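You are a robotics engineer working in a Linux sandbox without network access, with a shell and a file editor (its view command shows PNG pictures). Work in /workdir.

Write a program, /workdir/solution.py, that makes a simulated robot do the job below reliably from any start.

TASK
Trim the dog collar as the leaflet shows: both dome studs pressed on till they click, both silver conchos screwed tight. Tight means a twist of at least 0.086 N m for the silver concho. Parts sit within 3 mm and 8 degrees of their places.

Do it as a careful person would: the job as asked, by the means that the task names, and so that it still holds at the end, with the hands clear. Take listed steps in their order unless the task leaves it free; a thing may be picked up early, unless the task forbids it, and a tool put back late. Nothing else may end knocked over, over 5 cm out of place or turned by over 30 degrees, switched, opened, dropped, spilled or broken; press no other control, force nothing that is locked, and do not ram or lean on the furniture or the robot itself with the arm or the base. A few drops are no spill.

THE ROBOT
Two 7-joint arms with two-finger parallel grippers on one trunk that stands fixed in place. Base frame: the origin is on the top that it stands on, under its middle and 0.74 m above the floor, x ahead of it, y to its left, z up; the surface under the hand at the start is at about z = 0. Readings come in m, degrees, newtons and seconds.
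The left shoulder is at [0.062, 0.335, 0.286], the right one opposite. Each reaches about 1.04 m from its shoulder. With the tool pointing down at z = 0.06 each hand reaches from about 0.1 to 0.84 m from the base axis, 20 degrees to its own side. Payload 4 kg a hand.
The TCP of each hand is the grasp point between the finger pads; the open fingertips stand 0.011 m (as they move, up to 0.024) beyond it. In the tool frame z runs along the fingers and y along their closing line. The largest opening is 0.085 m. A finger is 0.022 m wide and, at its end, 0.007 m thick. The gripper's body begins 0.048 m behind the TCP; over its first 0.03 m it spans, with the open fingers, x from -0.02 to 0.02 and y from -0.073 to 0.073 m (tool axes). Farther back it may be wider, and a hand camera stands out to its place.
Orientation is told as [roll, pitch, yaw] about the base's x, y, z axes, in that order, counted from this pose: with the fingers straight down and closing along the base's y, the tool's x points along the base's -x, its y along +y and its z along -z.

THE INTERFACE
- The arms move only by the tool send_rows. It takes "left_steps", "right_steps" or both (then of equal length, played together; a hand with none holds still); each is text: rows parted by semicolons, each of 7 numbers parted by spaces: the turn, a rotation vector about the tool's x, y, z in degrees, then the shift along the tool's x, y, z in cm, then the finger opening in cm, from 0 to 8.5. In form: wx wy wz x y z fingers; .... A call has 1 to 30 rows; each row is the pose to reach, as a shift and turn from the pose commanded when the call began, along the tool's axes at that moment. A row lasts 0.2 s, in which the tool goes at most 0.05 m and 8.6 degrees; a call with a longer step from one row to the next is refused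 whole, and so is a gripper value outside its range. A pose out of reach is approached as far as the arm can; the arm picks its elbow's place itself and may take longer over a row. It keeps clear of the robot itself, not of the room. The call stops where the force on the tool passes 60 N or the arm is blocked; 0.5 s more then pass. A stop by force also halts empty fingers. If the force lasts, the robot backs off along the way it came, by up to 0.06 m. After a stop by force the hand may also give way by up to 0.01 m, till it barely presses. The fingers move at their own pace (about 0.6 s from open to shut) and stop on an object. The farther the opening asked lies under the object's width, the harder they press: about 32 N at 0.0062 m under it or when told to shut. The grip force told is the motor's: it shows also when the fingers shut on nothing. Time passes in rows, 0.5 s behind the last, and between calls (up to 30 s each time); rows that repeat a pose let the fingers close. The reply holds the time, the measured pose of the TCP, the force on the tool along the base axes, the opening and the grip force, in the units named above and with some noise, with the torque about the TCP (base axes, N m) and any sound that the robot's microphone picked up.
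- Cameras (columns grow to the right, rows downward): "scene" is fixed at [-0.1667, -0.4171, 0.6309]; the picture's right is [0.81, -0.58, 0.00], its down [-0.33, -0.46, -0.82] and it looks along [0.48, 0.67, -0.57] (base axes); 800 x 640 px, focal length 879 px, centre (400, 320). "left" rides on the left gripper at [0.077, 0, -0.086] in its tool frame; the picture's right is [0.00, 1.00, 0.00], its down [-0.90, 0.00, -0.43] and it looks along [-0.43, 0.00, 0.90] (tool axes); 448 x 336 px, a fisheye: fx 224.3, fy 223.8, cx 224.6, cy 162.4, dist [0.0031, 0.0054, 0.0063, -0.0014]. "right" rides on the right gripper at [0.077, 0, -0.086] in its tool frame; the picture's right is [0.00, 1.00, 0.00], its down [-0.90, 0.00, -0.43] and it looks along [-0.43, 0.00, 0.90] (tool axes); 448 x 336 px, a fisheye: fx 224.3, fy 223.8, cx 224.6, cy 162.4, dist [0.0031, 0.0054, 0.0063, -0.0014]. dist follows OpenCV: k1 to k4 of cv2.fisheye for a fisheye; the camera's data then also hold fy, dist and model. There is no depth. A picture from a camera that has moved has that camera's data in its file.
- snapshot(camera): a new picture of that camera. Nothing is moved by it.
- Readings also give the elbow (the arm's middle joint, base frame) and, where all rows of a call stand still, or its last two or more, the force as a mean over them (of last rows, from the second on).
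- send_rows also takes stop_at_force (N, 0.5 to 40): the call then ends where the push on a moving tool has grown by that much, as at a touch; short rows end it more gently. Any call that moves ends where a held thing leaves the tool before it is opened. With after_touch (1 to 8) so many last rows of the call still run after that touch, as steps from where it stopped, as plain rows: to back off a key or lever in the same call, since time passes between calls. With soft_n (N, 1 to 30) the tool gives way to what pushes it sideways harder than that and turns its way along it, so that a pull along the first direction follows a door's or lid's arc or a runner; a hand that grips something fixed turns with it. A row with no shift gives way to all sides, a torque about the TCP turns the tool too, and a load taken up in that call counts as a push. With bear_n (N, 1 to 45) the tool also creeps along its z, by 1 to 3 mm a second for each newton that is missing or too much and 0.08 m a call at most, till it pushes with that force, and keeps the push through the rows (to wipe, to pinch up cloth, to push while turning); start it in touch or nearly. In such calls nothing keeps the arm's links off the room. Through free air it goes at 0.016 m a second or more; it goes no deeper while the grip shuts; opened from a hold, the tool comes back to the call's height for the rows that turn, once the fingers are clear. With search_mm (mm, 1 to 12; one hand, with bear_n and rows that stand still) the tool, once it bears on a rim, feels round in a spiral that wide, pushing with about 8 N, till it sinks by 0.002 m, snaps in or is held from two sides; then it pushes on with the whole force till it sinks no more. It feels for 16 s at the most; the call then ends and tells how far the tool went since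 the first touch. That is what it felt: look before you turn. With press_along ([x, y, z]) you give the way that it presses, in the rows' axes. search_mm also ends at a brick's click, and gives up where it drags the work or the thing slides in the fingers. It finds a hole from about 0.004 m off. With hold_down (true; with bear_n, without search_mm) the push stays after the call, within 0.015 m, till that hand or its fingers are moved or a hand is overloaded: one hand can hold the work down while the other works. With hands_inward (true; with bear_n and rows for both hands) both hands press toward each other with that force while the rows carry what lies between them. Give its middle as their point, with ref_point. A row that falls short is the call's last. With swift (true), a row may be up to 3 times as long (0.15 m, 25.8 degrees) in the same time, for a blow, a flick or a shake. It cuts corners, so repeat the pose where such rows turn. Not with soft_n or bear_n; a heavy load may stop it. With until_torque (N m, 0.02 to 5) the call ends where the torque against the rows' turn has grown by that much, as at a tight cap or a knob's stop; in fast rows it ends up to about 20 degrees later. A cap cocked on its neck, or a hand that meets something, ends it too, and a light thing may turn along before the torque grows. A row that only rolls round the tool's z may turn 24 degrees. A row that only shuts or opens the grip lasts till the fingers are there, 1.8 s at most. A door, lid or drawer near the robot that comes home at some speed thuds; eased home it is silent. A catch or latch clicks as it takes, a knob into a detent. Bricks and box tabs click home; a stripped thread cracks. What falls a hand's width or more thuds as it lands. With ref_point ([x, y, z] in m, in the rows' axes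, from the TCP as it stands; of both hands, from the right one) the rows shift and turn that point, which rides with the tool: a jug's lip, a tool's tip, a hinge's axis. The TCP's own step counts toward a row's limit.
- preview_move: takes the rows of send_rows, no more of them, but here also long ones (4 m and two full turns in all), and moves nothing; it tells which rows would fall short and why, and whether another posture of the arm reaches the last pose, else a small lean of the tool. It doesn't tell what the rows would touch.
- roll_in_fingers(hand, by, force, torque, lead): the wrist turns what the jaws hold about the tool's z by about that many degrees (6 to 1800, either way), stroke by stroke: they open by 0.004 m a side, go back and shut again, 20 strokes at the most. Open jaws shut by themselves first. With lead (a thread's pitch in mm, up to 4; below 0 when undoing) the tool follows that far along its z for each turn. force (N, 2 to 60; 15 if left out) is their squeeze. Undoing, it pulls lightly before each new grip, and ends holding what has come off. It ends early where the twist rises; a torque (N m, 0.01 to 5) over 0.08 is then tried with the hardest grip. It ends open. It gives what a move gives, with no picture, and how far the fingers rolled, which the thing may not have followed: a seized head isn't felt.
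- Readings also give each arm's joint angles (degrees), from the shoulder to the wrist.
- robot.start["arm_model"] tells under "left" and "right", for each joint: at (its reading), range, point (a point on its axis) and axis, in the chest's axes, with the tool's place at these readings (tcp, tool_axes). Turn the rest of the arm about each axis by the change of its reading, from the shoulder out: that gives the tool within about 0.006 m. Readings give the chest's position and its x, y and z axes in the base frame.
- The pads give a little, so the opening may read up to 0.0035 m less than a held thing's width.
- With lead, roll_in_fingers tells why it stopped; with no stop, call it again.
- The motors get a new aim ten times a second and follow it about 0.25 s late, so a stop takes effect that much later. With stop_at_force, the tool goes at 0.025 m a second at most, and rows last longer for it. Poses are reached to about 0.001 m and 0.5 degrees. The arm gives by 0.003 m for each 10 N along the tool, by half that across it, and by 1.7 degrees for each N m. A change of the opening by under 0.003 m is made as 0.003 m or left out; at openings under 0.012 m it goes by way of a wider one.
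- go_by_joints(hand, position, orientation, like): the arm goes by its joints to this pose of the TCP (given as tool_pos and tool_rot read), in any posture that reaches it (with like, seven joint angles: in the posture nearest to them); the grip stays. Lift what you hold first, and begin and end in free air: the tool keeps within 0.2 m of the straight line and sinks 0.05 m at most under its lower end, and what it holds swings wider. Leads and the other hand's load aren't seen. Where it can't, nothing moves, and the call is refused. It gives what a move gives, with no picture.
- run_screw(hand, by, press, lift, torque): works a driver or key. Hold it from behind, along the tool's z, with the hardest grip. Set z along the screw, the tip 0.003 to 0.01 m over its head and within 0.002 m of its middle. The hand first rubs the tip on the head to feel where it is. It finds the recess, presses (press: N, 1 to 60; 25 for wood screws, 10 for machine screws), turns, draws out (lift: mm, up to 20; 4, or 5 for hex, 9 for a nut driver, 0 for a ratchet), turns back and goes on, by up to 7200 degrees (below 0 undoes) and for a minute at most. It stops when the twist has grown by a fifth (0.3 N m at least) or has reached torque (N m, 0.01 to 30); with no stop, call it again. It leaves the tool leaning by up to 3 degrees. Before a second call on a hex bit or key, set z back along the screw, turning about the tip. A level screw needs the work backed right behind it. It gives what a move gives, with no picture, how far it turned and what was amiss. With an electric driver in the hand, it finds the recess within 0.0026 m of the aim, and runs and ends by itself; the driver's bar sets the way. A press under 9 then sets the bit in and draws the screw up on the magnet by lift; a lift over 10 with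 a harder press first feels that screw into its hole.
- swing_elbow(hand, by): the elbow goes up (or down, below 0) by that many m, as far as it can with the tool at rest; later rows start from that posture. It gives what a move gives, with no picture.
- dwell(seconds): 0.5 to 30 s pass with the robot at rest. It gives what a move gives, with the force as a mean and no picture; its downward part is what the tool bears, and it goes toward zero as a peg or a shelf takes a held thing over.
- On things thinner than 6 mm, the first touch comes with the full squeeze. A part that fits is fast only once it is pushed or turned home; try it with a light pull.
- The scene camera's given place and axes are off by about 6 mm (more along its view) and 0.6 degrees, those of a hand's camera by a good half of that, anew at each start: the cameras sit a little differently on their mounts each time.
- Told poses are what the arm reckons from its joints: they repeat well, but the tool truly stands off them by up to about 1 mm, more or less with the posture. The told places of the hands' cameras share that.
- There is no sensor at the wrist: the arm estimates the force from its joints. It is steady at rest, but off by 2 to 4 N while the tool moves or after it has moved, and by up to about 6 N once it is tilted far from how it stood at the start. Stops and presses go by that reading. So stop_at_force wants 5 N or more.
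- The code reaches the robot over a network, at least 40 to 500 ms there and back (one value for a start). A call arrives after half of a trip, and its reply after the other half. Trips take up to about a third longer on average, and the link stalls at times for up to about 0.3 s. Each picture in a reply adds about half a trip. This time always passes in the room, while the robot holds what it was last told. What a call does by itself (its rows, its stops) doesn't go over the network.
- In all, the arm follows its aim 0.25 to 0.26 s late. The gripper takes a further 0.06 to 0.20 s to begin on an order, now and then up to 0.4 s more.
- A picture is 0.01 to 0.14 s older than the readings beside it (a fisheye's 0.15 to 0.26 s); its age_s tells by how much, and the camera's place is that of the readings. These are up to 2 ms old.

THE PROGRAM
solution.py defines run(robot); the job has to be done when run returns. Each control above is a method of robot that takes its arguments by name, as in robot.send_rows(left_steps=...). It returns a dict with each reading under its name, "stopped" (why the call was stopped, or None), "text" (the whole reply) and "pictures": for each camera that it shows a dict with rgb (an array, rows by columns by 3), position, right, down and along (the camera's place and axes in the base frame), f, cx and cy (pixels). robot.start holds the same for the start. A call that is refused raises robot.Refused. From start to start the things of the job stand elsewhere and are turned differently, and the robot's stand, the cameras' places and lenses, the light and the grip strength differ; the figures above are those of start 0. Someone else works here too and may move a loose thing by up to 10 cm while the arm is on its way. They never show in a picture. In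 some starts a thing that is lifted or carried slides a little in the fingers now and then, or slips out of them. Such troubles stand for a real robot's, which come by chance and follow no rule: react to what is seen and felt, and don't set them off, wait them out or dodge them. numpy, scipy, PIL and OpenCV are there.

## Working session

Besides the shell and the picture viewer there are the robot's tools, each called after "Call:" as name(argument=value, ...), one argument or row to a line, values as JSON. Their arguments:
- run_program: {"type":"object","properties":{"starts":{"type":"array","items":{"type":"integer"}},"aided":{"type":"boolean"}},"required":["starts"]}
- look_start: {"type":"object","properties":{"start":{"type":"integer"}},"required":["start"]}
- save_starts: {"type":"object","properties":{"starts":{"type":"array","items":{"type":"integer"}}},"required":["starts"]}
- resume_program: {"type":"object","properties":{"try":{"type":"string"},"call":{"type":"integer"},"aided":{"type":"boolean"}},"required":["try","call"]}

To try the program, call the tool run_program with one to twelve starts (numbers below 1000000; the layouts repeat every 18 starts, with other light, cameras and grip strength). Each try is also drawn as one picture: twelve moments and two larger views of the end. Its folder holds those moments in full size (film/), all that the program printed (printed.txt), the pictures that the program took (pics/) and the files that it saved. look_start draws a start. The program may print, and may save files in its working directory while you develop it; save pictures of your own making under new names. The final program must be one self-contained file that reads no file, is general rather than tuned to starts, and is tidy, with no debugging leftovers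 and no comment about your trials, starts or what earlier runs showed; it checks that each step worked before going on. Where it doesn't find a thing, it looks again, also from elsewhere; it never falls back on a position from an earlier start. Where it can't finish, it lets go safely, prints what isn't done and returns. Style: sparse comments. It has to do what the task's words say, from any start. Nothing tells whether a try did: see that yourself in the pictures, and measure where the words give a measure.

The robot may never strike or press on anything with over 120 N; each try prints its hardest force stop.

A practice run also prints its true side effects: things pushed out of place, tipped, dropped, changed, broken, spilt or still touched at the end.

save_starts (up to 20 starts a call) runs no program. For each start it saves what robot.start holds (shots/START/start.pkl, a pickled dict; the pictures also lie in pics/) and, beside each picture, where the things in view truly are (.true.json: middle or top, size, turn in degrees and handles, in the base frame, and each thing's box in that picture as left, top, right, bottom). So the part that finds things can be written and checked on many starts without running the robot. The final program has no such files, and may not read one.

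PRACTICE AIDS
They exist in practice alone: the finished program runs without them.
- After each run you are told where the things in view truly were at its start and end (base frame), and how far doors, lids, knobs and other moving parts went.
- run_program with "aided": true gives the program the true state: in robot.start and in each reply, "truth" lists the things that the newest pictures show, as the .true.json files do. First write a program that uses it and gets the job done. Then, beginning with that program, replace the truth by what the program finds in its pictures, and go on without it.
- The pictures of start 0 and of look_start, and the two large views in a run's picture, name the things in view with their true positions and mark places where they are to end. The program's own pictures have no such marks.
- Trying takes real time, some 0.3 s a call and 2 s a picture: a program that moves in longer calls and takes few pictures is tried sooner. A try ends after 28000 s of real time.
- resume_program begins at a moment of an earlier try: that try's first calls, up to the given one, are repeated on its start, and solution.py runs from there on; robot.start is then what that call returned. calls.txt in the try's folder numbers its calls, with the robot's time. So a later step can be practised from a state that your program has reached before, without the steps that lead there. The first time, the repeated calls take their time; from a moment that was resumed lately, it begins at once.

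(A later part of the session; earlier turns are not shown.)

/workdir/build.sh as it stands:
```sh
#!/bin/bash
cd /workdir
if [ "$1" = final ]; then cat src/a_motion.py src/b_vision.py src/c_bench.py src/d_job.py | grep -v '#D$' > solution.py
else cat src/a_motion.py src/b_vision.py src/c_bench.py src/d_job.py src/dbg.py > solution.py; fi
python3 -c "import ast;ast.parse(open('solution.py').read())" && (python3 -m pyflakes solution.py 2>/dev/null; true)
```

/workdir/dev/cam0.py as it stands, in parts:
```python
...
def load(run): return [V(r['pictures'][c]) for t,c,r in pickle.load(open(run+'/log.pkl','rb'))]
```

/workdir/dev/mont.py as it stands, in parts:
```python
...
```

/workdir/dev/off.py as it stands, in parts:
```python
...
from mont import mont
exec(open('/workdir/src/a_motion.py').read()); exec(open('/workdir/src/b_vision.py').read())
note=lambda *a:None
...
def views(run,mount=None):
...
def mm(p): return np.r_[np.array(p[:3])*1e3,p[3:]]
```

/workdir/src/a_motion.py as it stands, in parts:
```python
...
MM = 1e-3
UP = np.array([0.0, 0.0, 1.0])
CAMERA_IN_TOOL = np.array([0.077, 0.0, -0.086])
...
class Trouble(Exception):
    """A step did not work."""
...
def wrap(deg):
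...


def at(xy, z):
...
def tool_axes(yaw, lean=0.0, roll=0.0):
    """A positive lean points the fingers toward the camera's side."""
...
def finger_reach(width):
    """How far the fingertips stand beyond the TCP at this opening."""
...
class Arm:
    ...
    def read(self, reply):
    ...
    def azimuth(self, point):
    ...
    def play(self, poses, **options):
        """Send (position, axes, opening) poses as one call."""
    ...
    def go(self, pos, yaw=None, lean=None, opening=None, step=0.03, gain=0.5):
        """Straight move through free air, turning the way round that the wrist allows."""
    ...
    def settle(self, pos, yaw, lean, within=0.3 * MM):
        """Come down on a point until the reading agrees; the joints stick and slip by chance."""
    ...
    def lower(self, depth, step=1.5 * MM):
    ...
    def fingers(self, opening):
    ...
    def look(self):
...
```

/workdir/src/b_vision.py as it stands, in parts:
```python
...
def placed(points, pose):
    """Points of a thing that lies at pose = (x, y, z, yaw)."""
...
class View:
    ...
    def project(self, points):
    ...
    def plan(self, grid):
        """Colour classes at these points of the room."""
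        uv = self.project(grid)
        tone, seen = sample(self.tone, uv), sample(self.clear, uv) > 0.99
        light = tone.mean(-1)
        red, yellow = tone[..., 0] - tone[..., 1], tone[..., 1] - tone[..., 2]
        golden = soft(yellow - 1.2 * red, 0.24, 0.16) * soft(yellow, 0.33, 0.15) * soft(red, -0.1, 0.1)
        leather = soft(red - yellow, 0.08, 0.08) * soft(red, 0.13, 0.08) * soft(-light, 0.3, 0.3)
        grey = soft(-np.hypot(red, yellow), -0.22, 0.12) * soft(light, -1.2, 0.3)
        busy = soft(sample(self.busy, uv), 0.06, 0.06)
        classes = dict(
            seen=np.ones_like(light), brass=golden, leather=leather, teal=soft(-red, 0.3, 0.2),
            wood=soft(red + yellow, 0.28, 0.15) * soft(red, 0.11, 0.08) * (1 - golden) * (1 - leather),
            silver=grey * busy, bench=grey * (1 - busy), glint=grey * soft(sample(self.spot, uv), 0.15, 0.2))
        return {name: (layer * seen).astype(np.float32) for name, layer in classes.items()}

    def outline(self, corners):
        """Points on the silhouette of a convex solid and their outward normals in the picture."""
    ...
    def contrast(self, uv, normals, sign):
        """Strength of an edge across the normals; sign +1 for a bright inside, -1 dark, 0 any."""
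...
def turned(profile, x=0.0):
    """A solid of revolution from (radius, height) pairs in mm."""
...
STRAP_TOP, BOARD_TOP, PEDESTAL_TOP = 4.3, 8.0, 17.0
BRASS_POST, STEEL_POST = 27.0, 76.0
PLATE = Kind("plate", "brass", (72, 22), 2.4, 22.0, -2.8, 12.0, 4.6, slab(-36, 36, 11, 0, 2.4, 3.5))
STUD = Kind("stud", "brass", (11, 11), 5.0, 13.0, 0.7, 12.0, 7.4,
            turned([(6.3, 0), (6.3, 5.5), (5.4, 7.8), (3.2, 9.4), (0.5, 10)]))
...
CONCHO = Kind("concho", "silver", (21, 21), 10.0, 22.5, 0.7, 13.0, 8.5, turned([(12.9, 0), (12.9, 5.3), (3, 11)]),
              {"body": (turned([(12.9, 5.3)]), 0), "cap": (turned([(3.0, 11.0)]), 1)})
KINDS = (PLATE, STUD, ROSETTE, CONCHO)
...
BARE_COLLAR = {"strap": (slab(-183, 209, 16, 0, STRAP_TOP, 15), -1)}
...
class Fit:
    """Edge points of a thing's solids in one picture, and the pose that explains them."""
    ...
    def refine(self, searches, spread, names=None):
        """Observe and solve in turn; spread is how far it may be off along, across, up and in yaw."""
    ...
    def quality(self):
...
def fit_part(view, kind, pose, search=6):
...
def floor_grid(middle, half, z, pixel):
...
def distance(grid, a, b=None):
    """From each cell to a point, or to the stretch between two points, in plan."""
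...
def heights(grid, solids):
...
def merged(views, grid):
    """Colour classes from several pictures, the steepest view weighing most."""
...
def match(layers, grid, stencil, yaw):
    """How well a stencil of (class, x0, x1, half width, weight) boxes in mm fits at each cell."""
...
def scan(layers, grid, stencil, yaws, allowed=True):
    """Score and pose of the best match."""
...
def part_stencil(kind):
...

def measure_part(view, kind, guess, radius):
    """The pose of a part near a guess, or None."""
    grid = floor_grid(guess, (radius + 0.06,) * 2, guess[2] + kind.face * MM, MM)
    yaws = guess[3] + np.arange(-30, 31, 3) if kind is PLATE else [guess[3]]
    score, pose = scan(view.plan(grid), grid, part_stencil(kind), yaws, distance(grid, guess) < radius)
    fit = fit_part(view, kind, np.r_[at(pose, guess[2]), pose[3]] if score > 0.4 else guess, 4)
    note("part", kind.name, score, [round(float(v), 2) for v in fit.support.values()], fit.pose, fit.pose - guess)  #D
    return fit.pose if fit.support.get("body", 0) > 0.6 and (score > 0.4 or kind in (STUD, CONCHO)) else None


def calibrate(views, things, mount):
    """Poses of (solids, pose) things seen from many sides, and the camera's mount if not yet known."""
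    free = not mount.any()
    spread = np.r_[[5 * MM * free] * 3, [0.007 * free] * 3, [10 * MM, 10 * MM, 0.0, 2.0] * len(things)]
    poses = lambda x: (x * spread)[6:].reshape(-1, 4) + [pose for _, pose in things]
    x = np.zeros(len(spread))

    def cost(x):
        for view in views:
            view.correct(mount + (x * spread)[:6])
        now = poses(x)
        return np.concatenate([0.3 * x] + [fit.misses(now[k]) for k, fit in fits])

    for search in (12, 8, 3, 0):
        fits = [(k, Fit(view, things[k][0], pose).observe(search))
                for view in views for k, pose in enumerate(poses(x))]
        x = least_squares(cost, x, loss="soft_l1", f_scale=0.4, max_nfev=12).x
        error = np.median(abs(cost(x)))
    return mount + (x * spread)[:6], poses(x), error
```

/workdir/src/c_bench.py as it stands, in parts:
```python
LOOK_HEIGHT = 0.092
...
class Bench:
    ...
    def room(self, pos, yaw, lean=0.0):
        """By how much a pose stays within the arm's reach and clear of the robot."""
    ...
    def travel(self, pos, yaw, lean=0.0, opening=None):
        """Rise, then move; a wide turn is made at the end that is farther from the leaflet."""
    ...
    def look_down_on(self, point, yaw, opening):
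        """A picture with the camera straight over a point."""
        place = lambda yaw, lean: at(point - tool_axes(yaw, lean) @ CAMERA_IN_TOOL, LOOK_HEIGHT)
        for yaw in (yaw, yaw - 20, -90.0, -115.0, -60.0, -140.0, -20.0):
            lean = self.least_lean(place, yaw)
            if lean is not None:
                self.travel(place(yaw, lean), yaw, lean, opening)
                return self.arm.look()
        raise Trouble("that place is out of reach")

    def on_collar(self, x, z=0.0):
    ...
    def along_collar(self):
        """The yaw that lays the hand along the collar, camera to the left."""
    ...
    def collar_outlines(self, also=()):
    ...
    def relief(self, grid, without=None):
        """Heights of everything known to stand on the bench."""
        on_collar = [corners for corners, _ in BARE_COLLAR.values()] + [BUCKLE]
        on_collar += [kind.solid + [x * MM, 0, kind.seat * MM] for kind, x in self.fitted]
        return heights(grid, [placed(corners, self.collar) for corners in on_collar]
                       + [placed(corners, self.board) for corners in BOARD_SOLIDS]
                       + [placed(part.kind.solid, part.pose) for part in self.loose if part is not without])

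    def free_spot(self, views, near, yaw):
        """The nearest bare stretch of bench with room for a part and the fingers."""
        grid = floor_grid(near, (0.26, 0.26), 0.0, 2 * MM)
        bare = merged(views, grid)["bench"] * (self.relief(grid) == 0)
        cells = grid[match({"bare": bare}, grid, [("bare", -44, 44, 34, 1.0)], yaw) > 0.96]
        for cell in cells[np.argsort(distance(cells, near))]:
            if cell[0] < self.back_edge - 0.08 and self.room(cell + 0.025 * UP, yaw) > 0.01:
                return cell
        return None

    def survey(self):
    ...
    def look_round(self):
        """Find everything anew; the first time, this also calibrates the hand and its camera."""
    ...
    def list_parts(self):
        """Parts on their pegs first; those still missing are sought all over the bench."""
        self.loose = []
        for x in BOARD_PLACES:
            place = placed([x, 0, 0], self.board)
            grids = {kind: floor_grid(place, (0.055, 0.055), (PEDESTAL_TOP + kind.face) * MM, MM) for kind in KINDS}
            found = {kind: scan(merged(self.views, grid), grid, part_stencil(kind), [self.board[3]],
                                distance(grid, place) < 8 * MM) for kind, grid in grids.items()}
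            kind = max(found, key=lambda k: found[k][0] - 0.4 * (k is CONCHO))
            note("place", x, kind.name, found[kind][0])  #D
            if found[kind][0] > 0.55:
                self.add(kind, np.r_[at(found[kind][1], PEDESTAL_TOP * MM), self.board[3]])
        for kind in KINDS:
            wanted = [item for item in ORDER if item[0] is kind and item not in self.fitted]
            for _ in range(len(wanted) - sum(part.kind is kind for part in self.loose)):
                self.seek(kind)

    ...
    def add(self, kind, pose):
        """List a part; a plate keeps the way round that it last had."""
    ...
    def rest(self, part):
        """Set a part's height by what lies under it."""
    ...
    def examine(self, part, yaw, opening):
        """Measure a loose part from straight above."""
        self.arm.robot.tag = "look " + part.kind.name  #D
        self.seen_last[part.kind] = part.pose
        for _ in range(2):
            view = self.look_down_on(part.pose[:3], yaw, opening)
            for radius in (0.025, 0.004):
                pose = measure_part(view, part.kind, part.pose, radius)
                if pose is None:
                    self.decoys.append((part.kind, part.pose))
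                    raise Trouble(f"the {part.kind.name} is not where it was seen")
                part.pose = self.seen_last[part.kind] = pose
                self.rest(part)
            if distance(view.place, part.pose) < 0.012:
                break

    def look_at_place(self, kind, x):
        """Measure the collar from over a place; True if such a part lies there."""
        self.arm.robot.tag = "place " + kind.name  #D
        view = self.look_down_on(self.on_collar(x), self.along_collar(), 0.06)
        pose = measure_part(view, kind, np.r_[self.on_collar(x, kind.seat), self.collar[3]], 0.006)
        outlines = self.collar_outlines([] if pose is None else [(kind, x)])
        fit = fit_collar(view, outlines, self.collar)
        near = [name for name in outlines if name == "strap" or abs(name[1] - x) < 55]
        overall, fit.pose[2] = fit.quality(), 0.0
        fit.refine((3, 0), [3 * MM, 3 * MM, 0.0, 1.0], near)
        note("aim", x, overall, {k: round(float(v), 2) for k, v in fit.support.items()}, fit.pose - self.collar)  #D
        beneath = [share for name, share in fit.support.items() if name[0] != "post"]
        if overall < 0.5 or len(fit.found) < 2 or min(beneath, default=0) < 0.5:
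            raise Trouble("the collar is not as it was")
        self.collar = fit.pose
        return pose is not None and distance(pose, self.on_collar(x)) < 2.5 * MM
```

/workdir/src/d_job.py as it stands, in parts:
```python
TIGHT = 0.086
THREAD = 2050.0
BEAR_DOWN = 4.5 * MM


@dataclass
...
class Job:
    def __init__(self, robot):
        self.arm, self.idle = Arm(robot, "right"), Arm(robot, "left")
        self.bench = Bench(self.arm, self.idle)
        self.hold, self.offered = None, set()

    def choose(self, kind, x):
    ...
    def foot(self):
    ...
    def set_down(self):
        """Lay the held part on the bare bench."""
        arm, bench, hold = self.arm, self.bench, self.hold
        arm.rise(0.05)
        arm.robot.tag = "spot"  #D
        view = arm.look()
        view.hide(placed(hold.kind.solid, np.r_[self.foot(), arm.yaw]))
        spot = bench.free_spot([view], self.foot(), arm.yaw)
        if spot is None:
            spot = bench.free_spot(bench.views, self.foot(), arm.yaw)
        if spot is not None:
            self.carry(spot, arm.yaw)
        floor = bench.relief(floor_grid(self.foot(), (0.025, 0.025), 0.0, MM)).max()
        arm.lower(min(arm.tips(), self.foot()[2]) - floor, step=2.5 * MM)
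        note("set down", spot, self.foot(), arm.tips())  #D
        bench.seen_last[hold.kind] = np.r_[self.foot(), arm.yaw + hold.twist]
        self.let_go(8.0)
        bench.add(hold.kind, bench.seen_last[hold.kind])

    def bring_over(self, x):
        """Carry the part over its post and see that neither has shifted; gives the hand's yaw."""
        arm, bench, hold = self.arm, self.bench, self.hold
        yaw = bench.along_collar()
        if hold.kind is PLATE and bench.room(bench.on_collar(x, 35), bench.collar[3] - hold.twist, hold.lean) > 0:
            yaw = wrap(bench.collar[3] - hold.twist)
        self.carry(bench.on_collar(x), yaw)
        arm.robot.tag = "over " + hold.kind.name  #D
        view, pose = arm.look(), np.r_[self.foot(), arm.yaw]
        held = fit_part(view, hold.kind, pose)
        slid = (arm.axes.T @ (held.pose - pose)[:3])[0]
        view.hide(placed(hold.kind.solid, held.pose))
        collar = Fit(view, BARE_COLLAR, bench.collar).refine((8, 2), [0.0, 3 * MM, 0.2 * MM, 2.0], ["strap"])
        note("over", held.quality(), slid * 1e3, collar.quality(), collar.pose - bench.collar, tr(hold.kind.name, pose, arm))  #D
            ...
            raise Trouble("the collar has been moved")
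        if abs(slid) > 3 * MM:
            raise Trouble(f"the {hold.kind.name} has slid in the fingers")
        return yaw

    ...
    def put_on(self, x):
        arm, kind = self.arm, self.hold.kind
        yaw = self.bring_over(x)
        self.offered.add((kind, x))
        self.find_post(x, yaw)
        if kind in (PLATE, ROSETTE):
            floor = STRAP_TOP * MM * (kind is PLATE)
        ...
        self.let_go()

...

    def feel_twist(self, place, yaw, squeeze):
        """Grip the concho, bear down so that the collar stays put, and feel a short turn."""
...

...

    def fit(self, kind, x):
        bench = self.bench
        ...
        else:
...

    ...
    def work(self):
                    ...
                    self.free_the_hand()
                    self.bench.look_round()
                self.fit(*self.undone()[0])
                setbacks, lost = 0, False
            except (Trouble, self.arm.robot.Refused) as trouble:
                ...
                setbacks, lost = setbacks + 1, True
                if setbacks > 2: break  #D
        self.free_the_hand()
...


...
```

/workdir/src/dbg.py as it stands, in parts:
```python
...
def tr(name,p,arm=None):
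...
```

View /workdir/dev/a.png

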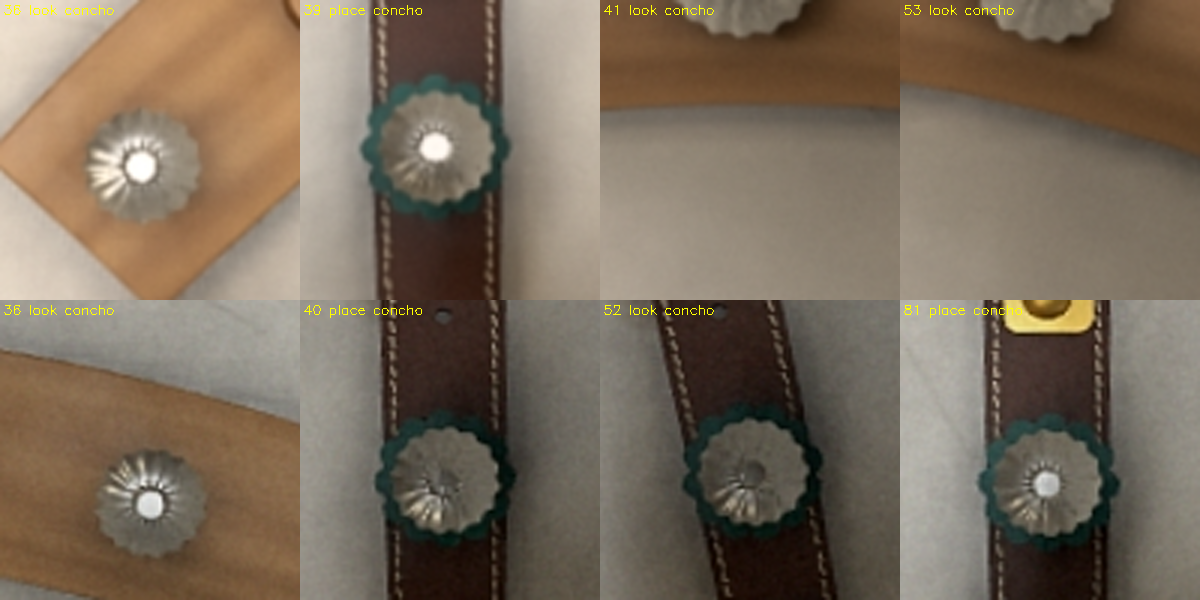

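```bash
cd /workdir && ls runs | tr '\n' ' '; ls shots/1 shots/1/pics 2>/dev/null; python3 - <<'E'
import pickle,cv2,numpy as np,glob,json
ims=[]
for s in (1,16):
    st=pickle.load(open(f'/workdir/shots/{s}/start.pkl','rb'))
    ims.append(st['pictures']['scene']['rgb'][:,:,::-1])
    f=glob.glob(f'/workdir/shots/{s}/**/*scene*.true.json',recursive=True)
    T=json.load(open(f[0])); T=T['things'] if isinstance(T,dict) and 'things' in T else T
    for t in T: print(s,t['name'],t.get('centre'),t.get('size'),t.get('yaw'))
cv2.imwrite('/workdir/dev/a.png',np.hstack(ims))
E
```

```text
002_start19 003_start13 004_start13 005_start13 006_start13 007_start13 008_start13 009_start13 010_start13 011_start13 012_start0 012_start1 012_start8 013_start0 014_start1 014_start16 014_start2 014_start7 015_start13 016_start13 017_start13 018_start13 019_start13 020_start0 020_start6 021_start0 021_start6 022_start0 023_start0 024_start0 025_start0 026_start2 026_start3 026_start4 026_start5 shots/1:
pics
start.pkl

shots/1/pics:
000_left.json
000_left.png
000_left.true.json
000_right.json
000_right.png
000_right.true.json
000_scene.json
000_scene.png
000_scene.true.json
1 dog collar [0.18, 0.339, 0.006] [0.425, 0.046, 0.014] 90.0
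1 brass plate [0.257, 0.29, 0.018] [0.072, 0.022, 0.002] -90.0
1 leather rosette [0.257, 0.485, 0.019] [0.036, 0.036, 0.004] -90.0
1 leather rosette [0.256, 0.157, 0.019] [0.036, 0.036, 0.004] -90.0
1 silver concho [0.257, 0.42, 0.022] [0.023, 0.023, 0.011] 90.0
1 dome stud [0.257, 0.367, 0.022] [0.013, 0.013, 0.01] 90.0
1 silver concho [0.256, 0.095, 0.022] [0.023, 0.023, 0.011] 90.0
1 dome stud [0.256, 0.213, 0.022] [0.013, 0.013, 0.01] 90.0
1 maul head [0.27, -0.095, 0.031] [0.054, 0.054, 0.062] -90.0
1 collar leaflet [0.421, 0.263, 0.133] [0.42, 0.193, 0.265] -84.0
1 leather ring [0.18, -0.04, 0.006] [0.036, 0.036, 0.011] -90.0
1 maul leaflet [0.469, -0.25, 0.133] [0.42, 0.193, 0.265] -90.0
1 leather ring [0.18, -0.11, 0.006] [0.036, 0.036, 0.011] -90.0
1 leather ring [0.11, -0.04, 0.006] [0.031, 0.031, 0.011] -90.0
1 peg board [0.257, 0.293, 0.01] [0.445, 0.06, 0.02] -90.0
1 leather ring [0.11, -0.11, 0.006] [0.034, 0.034, 0.011] -90.0
16 dog collar [0.205, 0.396, 0.006] [0.425, 0.046, 0.014] -82.0
16 brass plate [0.352, 0.265, 0.018] [0.072, 0.022, 0.002] -87.0
16 leather rosette [0.34, 0.46, 0.019] [0.036, 0.036, 0.004] -87.0
16 leather rosette [0.359, 0.133, 0.019] [0.036, 0.036, 0.004] -87.0
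16 silver concho [0.344, 0.395, 0.022] [0.023, 0.023, 0.011] 93.0
16 dome stud [0.347, 0.342, 0.022] [0.013, 0.013, 0.01] 93.0
16 silver concho [0.363, 0.071, 0.022] [0.023, 0.023, 0.011] 93.0
16 dome stud [0.356, 0.188, 0.022] [0.013, 0.013, 0.01] 93.0
16 collar leaflet [0.521, 0.204, 0.133] [0.42, 0.193, 0.265] -88.0
16 maul head [0.32, -0.095, 0.031] [0.054, 0.054, 0.062] -90.0
16 leather ring [0.23, -0.04, 0.006] [0.036, 0.036, 0.011] -90.0
16 peg board [0.351, 0.268, 0.01] [0.445, 0.06, 0.02] -87.0
16 leather ring [0.23, -0.11, 0.006] [0.036, 0.036, 0.011] -90.0
16 leather ring [0.16, -0.04, 0.006] [0.031, 0.031, 0.011] -90.0
16 leather ring [0.16, -0.11, 0.006] [0.034, 0.034, 0.011] -90.0
16 maul leaflet [0.519, -0.25, 0.133] [0.42, 0.193, 0.265] -90.0
```

View /workdir/dev/a.png

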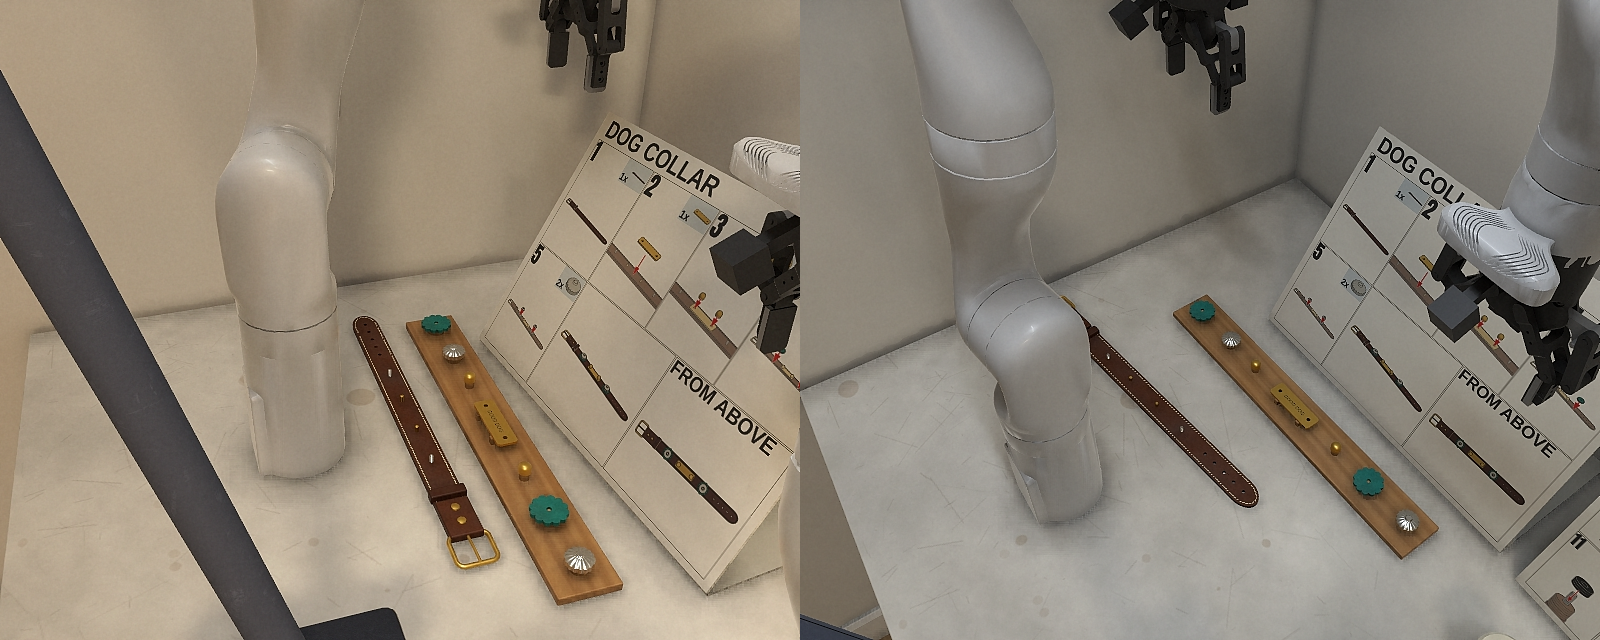

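```bash
cd /workdir && python3 - <<'E'
p='src/b_vision.py'; s=open(p).read()
a=s.index('def measure_part'); b=s.index('def calibrate')
s=s[:a]+'''def sweep(view, kind, guess, cells, fill):
    """The cell at which a round part's outline and colour fit best."""
    points, normals = view.outline(placed(kind.outlines["body"][0], guess))
    shifts = (cells - guess[:3]) * [1, 1, 0]
    strength = view.contrast(view.project(points + shifts[:, None]), normals, 0)
    score = np.sqrt(np.clip(strength, 0, 0.25)).mean(1) * fill
    return 2 * score.max(), guess + np.r_[shifts[np.argmax(score)], 0]


def measure_part(view, kind, guess, radius):
    """The pose of a part near a guess, or None."""
    grid = floor_grid(guess, (radius + 0.06,) * 2, guess[2] + kind.face * MM, MM)
    layers, near = view.plan(grid), distance(grid, guess) < radius
    yaws = guess[3] + np.arange(-30, 31, 3) if kind is PLATE else [guess[3]]
    score, pose = scan(layers, grid, part_stencil(kind), yaws, near)
    if kind is CONCHO or (kind is STUD and score < 0.4):
        half = 0.35 * kind.width
        fill = match(layers, grid, [("grey" if kind is CONCHO else "brass", -half, half, half, 1.0)], 0.0)
        score, pose = sweep(view, kind, guess, grid[near], fill[near])
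    fit = fit_part(view, kind, np.r_[at(pose, guess[2]), pose[3]], 3)
    note("part", kind.name, score, [round(float(v), 2) for v in fit.support.values()], fit.pose, fit.pose - guess)  #D
    return fit.pose if score > 0.4 and fit.support.get("body", 0) > 0.6 else None


'''+s[b:]
s=s.replace("            silver=grey * busy, bench=","            grey=grey, silver=grey * busy, bench=")
s=s.replace('''              {"body": (turned([(12.9, 5.3)]), 0), "cap": (turned([(3.0, 11.0)]), 1)})''','''              {"body": (turned([(12.9, 5.3)]), 0)})''')
open(p,'w').write(s)
E
cat > dev/t_con.py <<'E'
exec(open('/workdir/dev/off.py').read())
import glob,os
out=[]
def note(*a): out.append(a)
for run in sys.argv[1].split(','):
    for i,v in enumerate(views(run)):
        if not v.truth or not v.tag.split()[0] in('look','place','hover'): continue
        for t in v.truth:
            if not t['name'].endswith('concho'): continue
            g=np.r_[t['centre'][:2],t['foot_top_z'][0],0.]
            ray=g[:3]-v.place; ang=np.degrees(np.arctan2(np.hypot(*ray[:2]),-ray[2]))
            if ang>(45 if v.tag=='hover concho' else 25): continue
            p=measure_part(v,CONCHO,g+[.006,-.005,0,0],.025)
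            o=out[-1]; print(run,i,v.tag,f'ang{ang:.0f} z{g[2]*1e3:.0f}',f'{o[2]:.2f}',o[3],mm(o[4]-g)[:2],'OK' if p is not None else 'none')
E
python3 dev/t_con.py 023_start0,024_start0,026_start3,026_start4,026_start5,020_start0,020_start6
```

```text
023_start0 16 look stud ang19 z17 0.09 [0.11] [ 24. -22.] none
023_start0 17 hover stud ang10 z17 0.82 [0.93] [-1.32 -0.59] OK
023_start0 26 look rosette ang22 z17 0.92 [0.98] [-0.22 -0.7 ] OK
023_start0 31 look rosette ang22 z17 0.81 [0.92] [-0.74 -0.42] OK
023_start0 36 look concho ang4 z17 0.89 [1.0] [-0.74 -1.57] OK
023_start0 37 hover concho ang30 z17 0.85 [1.0] [-0.57 -0.51] OK
023_start0 39 place concho ang1 z12 1.00 [1.0] [-1.34 -0.21] OK
023_start0 52 place concho ang1 z12 0.99 [1.0] [-1.43 -0.36] OK
023_start0 53 look concho ang1 z12 1.00 [1.0] [-1.08 -0.61] OK
023_start0 66 place concho ang1 z12 0.99 [1.0] [-1.3  -0.73] OK
023_start0 67 look concho ang2 z17 0.84 [0.98] [-0.45  0.22] OK
023_start0 68 hover concho ang31 z17 0.76 [0.81] [-0.63 -0.52] OK
024_start0 16 look stud ang19 z17 0.08 [0.12] [ 24. -22.] none
024_start0 17 hover stud ang10 z17 0.88 [0.96] [-1.1  -1.07] OK
024_start0 26 look rosette ang22 z17 0.92 [1.0] [-1.24 -0.76] OK
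024_start0 31 look rosette ang22 z17 0.81 [0.89] [-1.59 -0.38] OK
024_start0 36 look concho ang4 z17 0.88 [0.96] [-1.4  -1.14] OK
024_start0 37 hover concho ang30 z17 0.87 [0.89] [-0.99 -0.76] OK
024_start0 50 place concho ang0 z12 1.00 [1.0] [-0.58 -0.22] OK
024_start0 52 look concho ang2 z17 0.79 [0.96] [-0.65 -0.51] OK
024_start0 53 hover concho ang30 z17 0.78 [0.75] [-0.58 -1.03] OK
024_start0 55 place concho ang0 z12 0.99 [1.0] [-0.32 -0.58] OK
026_start3 12 hover plate ang23 z17 0.02 [0.0] [ 25. -21.] none
026_start3 21 look stud ang19 z17 0.06 [0.11] [ 26. -19.] none
026_start3 22 hover stud ang10 z17 0.82 [0.98] [ 0.55 -1.08] OK
026_start3 26 look rosette ang21 z17 0.82 [0.96] [-0.23 -1.15] OK
026_start3 31 look rosette ang21 z17 0.91 [0.96] [ 0.24 -0.3 ] OK
026_start3 36 look concho ang2 z17 0.63 [0.94] [-0.77 -0.24] OK
026_start3 37 hover concho ang30 z17 0.87 [0.89] [ 0.18 -0.83] OK
026_start3 39 place concho ang1 z12 0.96 [1.0] [ 0.54 -0.8 ] OK
026_start3 41 look concho ang3 z17 0.21 [1.0] [-0.1 -1. ] none
026_start3 53 look concho ang3 z17 0.25 [1.0] [-0.3  -0.57] none
026_start3 65 look concho ang3 z17 0.25 [1.0] [-0.01 -0.66] none
026_start4 16 look stud ang15 z17 0.19 [0.76] [ 1.92 -2.97] none
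026_start4 17 hover stud ang14 z17 0.85 [1.0] [0.49 1.05] OK
026_start4 26 look rosette ang24 z17 0.86 [0.95] [0.32 1.44] OK
026_start4 31 look rosette ang23 z17 0.87 [1.0] [-0.46  0.74] OK
026_start4 36 look concho ang5 z17 0.75 [0.91] [-0.38  0.79] OK
026_start4 37 look concho ang3 z17 0.76 [0.93] [-0.09  0.49] OK
026_start4 38 hover concho ang31 z17 0.85 [0.92] [0.35 0.95] OK
026_start4 40 place concho ang3 z12 0.99 [1.0] [0.37 0.82] OK
026_start4 51 place concho ang3 z12 1.00 [1.0] [0.53 1.12] OK
026_start4 52 look concho ang2 z12 1.00 [1.0] [0.52 1.11] OK
026_start4 63 place concho ang3 z12 1.00 [1.0] [0.32 0.99] OK
026_start4 65 look concho ang3 z17 0.64 [0.93] [-0.49  0.83] OK
026_start4 66 hover concho ang32 z17 0.78 [0.85] [ 0.   -0.02] OK
026_start4 78 look concho ang3 z17 0.71 [0.91] [-0.36  0.86] OK
026_start4 79 hover concho ang31 z17 0.79 [0.83] [0.49 1.08] OK
026_start4 81 place concho ang3 z12 0.97 [1.0] [-0.1   0.53] OK
026_start5 12 hover plate ang21 z17 0.08 [0.09] [ 25. -21.] none
026_start5 21 look stud ang18 z17 0.11 [0.11] [ 25. -21.] none
026_start5 22 hover stud ang10 z17 0.84 [1.0] [-0.37  0.24] OK
026_start5 26 look rosette ang21 z17 0.82 [0.89] [-0.88 -0.91] OK
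026_start5 31 look rosette ang21 z17 0.89 [0.91] [-0.44  0.14] OK
026_start5 36 look concho ang2 z17 0.82 [0.91] [-1.1  -0.18] OK
026_start5 37 hover concho ang29 z17 0.83 [0.84] [-1.06 -0.51] OK
026_start5 39 place concho ang1 z12 1.00 [1.0] [-1.02  0.01] OK
026_start5 41 look concho ang2 z17 0.88 [1.0] [-0.33 -0.11] OK
026_start5 42 hover concho ang29 z17 0.86 [0.91] [-0.86 -0.27] OK
026_start5 44 place concho ang0 z12 1.00 [1.0] [-0.32 -0.35] OK
020_start0 15 look stud ang19 z17 0.10 [0.14] [ 24. -22.] none
020_start0 16 hover stud ang10 z17 0.86 [0.98] [-1.53 -0.69] OK
020_start0 25 look rosette ang22 z17 0.91 [0.98] [-1.13  0.02] OK
020_start0 30 look rosette ang21 z17 0.81 [0.91] [-1.33  0.01] OK
020_start0 35 look concho ang1 z17 0.88 [0.98] [-1.75 -0.71] OK
020_start0 36 hover concho ang31 z17 0.86 [0.95] [-1.32 -0.4 ] OK
020_start0 40 look concho ang1 z17 0.82 [1.0] [-1.53  0.09] OK
020_start0 41 hover concho ang31 z17 0.84 [0.81] [-1.34 -0.26] OK
020_start6 13 look stud ang19 z17 0.10 [0.32] [ 25. -21.] none
020_start6 14 hover stud ang10 z17 0.82 [0.98] [0.04 0.53] OK
```

```bash
cd /workdir && grep -n "def sweep" src/b_vision.py && python3 - <<'E'
p='src/c_bench.py'; s=open(p).read()

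s=s.replace('''        """A picture with the camera straight over a point."""
        place = lambda yaw, lean: at(point - tool_axes(yaw, lean) @ CAMERA_IN_TOOL, LOOK_HEIGHT)
''','''        """A picture from straight over a point, or as nearly so as the hand's lean allows."""
        def place(yaw, lean):
            offset, sight = tool_axes(yaw, lean) @ CAMERA_IN_TOOL, tool_axes(yaw, max(lean, 0.0))[:, 2]
            return point - offset + sight / sight[2] * (LOOK_HEIGHT + offset[2] - point[2])

''')

s=s.replace('''        grid = floor_grid(near, (0.26, 0.26), 0.0, 2 * MM)
        bare = merged(views, grid)["bench"] * (self.relief(grid) == 0)
        cells = grid[match({"bare": bare}, grid, [("bare", -44, 44, 34, 1.0)], yaw) > 0.96]
        for cell in cells[np.argsort(distance(cells, near))]:
            if cell[0] < self.back_edge - 0.08 and self.room(cell + 0.025 * UP, yaw) > 0.01:
                return cell
        return None
''','''        grid = floor_grid(near, (0.3, 0.3), 0.0, 2 * MM)
        bare = merged(views, grid)["bench"] * (self.relief(grid) == 0)
        if latest:
            layers = latest.plan(grid)
            bare *= 1 - layers["seen"] + layers["grey"]
        cells = grid[match({"bare": bare}, grid, [("bare", -44, 44, 34, 1.0)], yaw) > 0.96]
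        for cell in cells[np.argsort(distance(cells, near))]:
            if 0.09 < cell[0] < self.back_edge - 0.08 and self.room(cell + 0.025 * UP, yaw) > 0.005:
                return cell
        return None

    def elbow_room(self, collar):
        """By how much the hand could work upright at the outer posts of a collar lying so."""
        posts = placed([[x * MM, 0.0, 0.034] for x in (-STEEL_POST, STEEL_POST)], collar)
        board = placed([[-0.22, 0, 0], [0.22, 0, 0]], self.board)
        return min(*(self.room(post, self.along_collar()) for post in posts),
                   distance(posts, *board).min() - 0.061, self.back_edge - 0.13 - posts[:, 0].max())

    def better_place(self):
        """A short, free, straight shift that brings the collar well within reach, or None."""
        pixel, marks = 2 * MM, np.arange(-208, 210, 8.0)
        grid = floor_grid(self.collar, (0.45, 0.55), 0.0, pixel)
        spine = placed(marks[:, None] * [MM, 0, 0], self.collar)
        layers = merged(self.views, grid)
        blocked = cv2.blur(layers["seen"] - layers["bench"], (5, 5)) > 0.6
        blocked &= distance(grid, spine[0], spine[-1]) > 0.034
        blocked |= self.relief(grid, self.collar) > 0
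        blocked |= (distance(grid, self.idle.shoulder) < 0.06) | (distance(grid, self.arm.shoulder) < 0.06)
        space = cv2.distanceTransform(np.uint8(~blocked), cv2.DIST_L2, 5) * pixel

        def clearance(shift):
            cells = np.round((spine + shift[..., None, :] - grid[0, 0]) / pixel).astype(int)
            return (space[cells[..., 0], cells[..., 1]] - np.where(marks < -120, 0.023, 0.016)).min(-1)

        shifts = floor_grid((0, 0), (0.15, 0.27), 0.0, 5 * MM).reshape(-1, 3)
        shifts = shifts[clearance(shifts) > 5 * MM]
        margins = np.array([self.elbow_room(self.collar + np.r_[shift, 0]) for shift in shifts])
        merits = np.minimum(np.minimum(margins, clearance(shifts) - 5 * MM), 0.02) - 0.05 * distance(shifts, UP)
        for k in np.argsort(-merits):
            on_the_way = clearance(np.linspace(0, 1, 30)[:, None] * shifts[k])
            if margins[k] > MM and on_the_way.min() > min(on_the_way[0], 5 * MM) - pixel:
                note("shift", shifts[k], margins[k], on_the_way.min())  #D
                return shifts[k]
        return None
''')
s=s.replace("def free_spot(self, views, near, yaw):","def free_spot(self, views, near, yaw, latest=None):")
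s=s.replace('''        return heights(grid, [placed(corners, self.collar) for corners in on_collar]
''','''        return heights(grid, [placed(corners, self.collar) for corners in on_collar if without is not self.collar]
''')
s=s.replace('''                self.add(kind, np.r_[at(found[kind][1], PEDESTAL_TOP * MM), self.board[3]])''','''                self.add(kind, np.r_[at(place, PEDESTAL_TOP * MM), self.board[3]])''')
a=s.index('        for _ in range(2):\n            view = self.look_down_on(part.pose'); b=s.index('    def look_at_place')
s=s[:a]+'''        for _ in range(2):
            target = part.pose[:3]
            view = self.look_down_on(target, yaw, opening)
            for radius in (0.025, 0.004):
                pose = measure_part(view, part.kind, part.pose, radius)
                if pose is None:
                    self.decoys.append((part.kind, part.pose))
                    raise Trouble(f"the {part.kind.name} is not where it was seen")
                part.pose = self.seen_last[part.kind] = pose
                self.loose = [other for other in self.loose if other is part or distance(other.pose, pose) > 0.01]
                self.rest(part)
            if distance(target, part.pose) < 0.012:
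                break

'''+s[b:]
s=s.replace('''        return pose is not None and distance(pose, self.on_collar(x)) < 2.5 * MM
''','''        return (pose is not None and distance(pose, self.on_collar(x)) < 2.5 * MM
                and abs(wrap(pose[3] - self.collar[3])) < 4)
''')
s=s.replace('''        outlines = self.collar_outlines([] if pose is None else [(kind, x)])
''','''        if pose is not None and abs(wrap(pose[3] - self.collar[3])) > 4:
            pose = None
        outlines = self.collar_outlines([] if pose is None else [(kind, x)])
''')
s=s.replace('''        return (pose is not None and distance(pose, self.on_collar(x)) < 2.5 * MM
                and abs(wrap(pose[3] - self.collar[3])) < 4)
''','''        return pose is not None and distance(pose, self.on_collar(x)) < 2.5 * MM
''')
open(p,'w').write(s)

p='src/d_job.py'; s=open(p).read()
s=s.replace('''        spot = bench.free_spot([view], self.foot(), arm.yaw)
        if spot is None:
            spot = bench.free_spot(bench.views, self.foot(), arm.yaw)
''','''        spot = bench.free_spot(bench.views, self.foot(), arm.yaw, view)
''')
a=s.index('    def feel_twist'); b=s.index('    def fit(self')
s=s[:a]+'''    def stroke(self, place, yaw, turn, squeeze):
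        """Turn the concho, bearing down so that the collar stays put; gives the rise of the twist."""
        arm, down = self.arm, place - BEAR_DOWN * UP
        arc = lambda a, b: [tool_axes(c) for c in np.linspace(a, b, int(abs(a - b) / 22) + 2)]
        arm.play([(place, axes, LOOSE_GRIP) for axes in arc(yaw + wrap(arm.yaw - yaw), yaw) + [tool_axes(yaw)]]
                 + [(pos, tool_axes(yaw), squeeze) for pos in (place, place, down, down)])
        if arm.stopped or abs(arm.width - CONCHO.width * MM) > 2.5 * MM:
            raise Trouble("the concho is not in the fingers")
        before = arm.torque[2]
        arm.play([(down, axes, squeeze) for axes in arc(yaw, yaw - turn)[1:]], until_torque=0.45)
        rise = arm.torque[2] - before
        note("stroke", f"{rise:.2f} {wrap(yaw - arm.yaw):.0f} g{arm.grip:.0f} F{arm.force[2]:.0f}", tr("concho", place), tr("collar", place)[-12:], arm.heard[-1:])  #D
        arm.fingers(LOOSE_GRIP)
        return rise

    def screw_tight(self, x):
        """Run the concho down its thread, then turn on till the pads slip at well over the twist asked."""
        arm, bench = self.arm, self.bench
        place = bench.on_collar(x, CONCHO.seat + 1.4) + finger_reach(CONCHO.width * MM) * UP
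        middle = arm.azimuth(place) - 180
        yaws = [a for a in np.arange(middle + 60, middle - 100, -5) if bench.room(place, a) > 0]
        if len(yaws) < 12:
            raise Trouble("the concho is out of reach")
        yaw, span = yaws[0], min(yaws[0] - yaws[-1], 120)
        bench.travel(at(place, LOOK_HEIGHT), yaw, 0.0, 0.036)
        arm.settle(place + 0.012 * UP, yaw, 0.0, 0.5 * MM)
        arm.lower(arm.pos[2] - place[2], step=3 * MM)
        while self.turned[x] < THREAD - 10:
            self.stroke(place, yaw, min(span, THREAD - self.turned[x]), LIGHT_GRIP)
            self.turned[x] += max(wrap(yaw - arm.yaw), 5)
        twists = []
        while len(twists) < 5 or np.mean(twists[-5:]) < 1.45 * TIGHT:
            if len(twists) > 20:
                raise Trouble("the concho does not get tight")
            turn, start = 30 + 6 * (len(twists) % 5), yaw - (span - 54) * (len(twists) % 2)
            twists.append(self.stroke(place, start, turn, LIGHT_GRIP if len(twists) < 12 else 0.0))
        note("screwed", np.round(twists, 2).tolist())  #D
        arm.rise(LOOK_HEIGHT)

    def bring_within_reach(self):
        """Slide the collar over the bench if the hand could not work on it where it lies."""
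        arm, bench = self.arm, self.bench
        if bench.elbow_room(bench.collar) > 0:
            return
        shift, yaw = bench.better_place(), bench.along_collar()
        if shift is None:
            raise Trouble("there is no room to work on the collar")
        for x in (0, -100, 105, 135, -157, 165, 190):
            place = bench.on_collar(x, 0.8) + finger_reach(0.032) * UP
            grid = floor_grid(place, (0.04, 0.04), 0.0, MM)
            beside = bench.relief(grid, bench.collar)[distance(grid, place) < 0.036].max()
            if beside == 0 and min(bench.room(place + f * shift, yaw) for f in (0, 0.3, 0.6, 1)) > 0.005:
                break
        else:
            raise Trouble("the collar is out of reach")
        bench.look_at_place(PLATE, x)
        place = at(bench.on_collar(x), place[2])
        bench.travel(at(place, LOOK_HEIGHT), yaw, 0.0, 0.043)
        arm.go(place + 0.012 * UP)
        arm.lower(arm.pos[2] - place[2], step=3 * MM)
        arm.fingers(0.0)
        if abs(arm.width - 0.032) > 3 * MM:
            raise Trouble("the collar is not in the fingers")
        arm.go(at(arm.pos + shift, place[2] + 0.5 * MM), step=0.012)
        arm.fingers(0.043)
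        bench.collar = bench.collar + np.r_[at(arm.pos - place, 0.0), 0.0]
        note("slid", bench.collar, bench.elbow_room(bench.collar), tr("collar", bench.collar))  #D
        arm.rise(LOOK_HEIGHT)

'''+s[b:]
s=s.replace("BEAR_DOWN = 4.5 * MM\n","BEAR_DOWN = 4.5 * MM\nLIGHT_GRIP, LOOSE_GRIP = 0.019, 0.033\n")
s=s.replace("        self.hold, self.offered = None, set()\n","        self.hold, self.offered, self.turned = None, set(), {}\n")
s=s.replace("        self.offered.add((kind, x))\n","        self.offered.add((kind, x))\n        self.turned[x] = 0.0\n")
s=s.replace('''                    self.bench.look_round()
''','''                    self.bench.look_round()
                    self.bring_within_reach()
''')
open(p,'w').write(s)
E
./build.sh
```

```text
330:def sweep(view, kind, guess, cells, fill):
```

```bash
cd /workdir && python3 - <<'E'
p='src/d_job.py'; s=open(p).read()
s=s.replace('''        bench.look_at_place(PLATE, x)
        place = at(bench.on_collar(x), place[2])
        bench.travel(at(place, LOOK_HEIGHT), yaw, 0.0, 0.043)
''','''        bench.travel(at(place, LOOK_HEIGHT), yaw, 0.0, 0.043)
        bench.check_unmoved(arm.look(), x)
''')
a=s.index('        collar = Fit(view, BARE_COLLAR'); b=s.index('        if abs(slid)')
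s=s[:a]+'''        note("over", held.quality(), slid * 1e3, tr(hold.kind.name, pose, arm))  #D
        bench.check_unmoved(view, x)
'''+s[b:]
open(p,'w').write(s)
p='src/c_bench.py'; s=open(p).read()
s=s.replace('''    def look_at_place(self''','''    def check_unmoved(self, view, x):
        fit = Fit(view, BARE_COLLAR, self.collar).refine((8, 2), [0.0, 3 * MM, 0.2 * MM, 2.0], ["strap"])
        note("unmoved", fit.quality(), fit.pose - self.collar)  #D
        if fit.quality() < 0.5 or distance(placed([x * MM, 0, 0], fit.pose), self.on_collar(x)) > 3 * MM:
            raise Trouble("the collar has been moved")

    def look_at_place(self''')
open(p,'w').write(s)
p='src/d_job.py'; s=open(p).read()
s=s.replace("if setbacks > 2: break  #D","if setbacks > 3: break  #D")
open(p,'w').write(s)
E
./build.sh
cat > dev/sum.py <<'E'
import sys,glob,re,os
for d in sorted(glob.glob(f'/workdir/runs/{sys.argv[1]}*')):
    if not os.path.exists(d+'/notes.txt'): continue
    L=open(d+'/notes.txt').read().split('\n')
    pat=sys.argv[2] if len(sys.argv)>2 else 'TROUBLE|screwed|slid|shift'
    print('==',os.path.basename(d))
    for l in L:
        if re.search(pat,l): print('  ',l[:190])
E
```

```text
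(no output)
```

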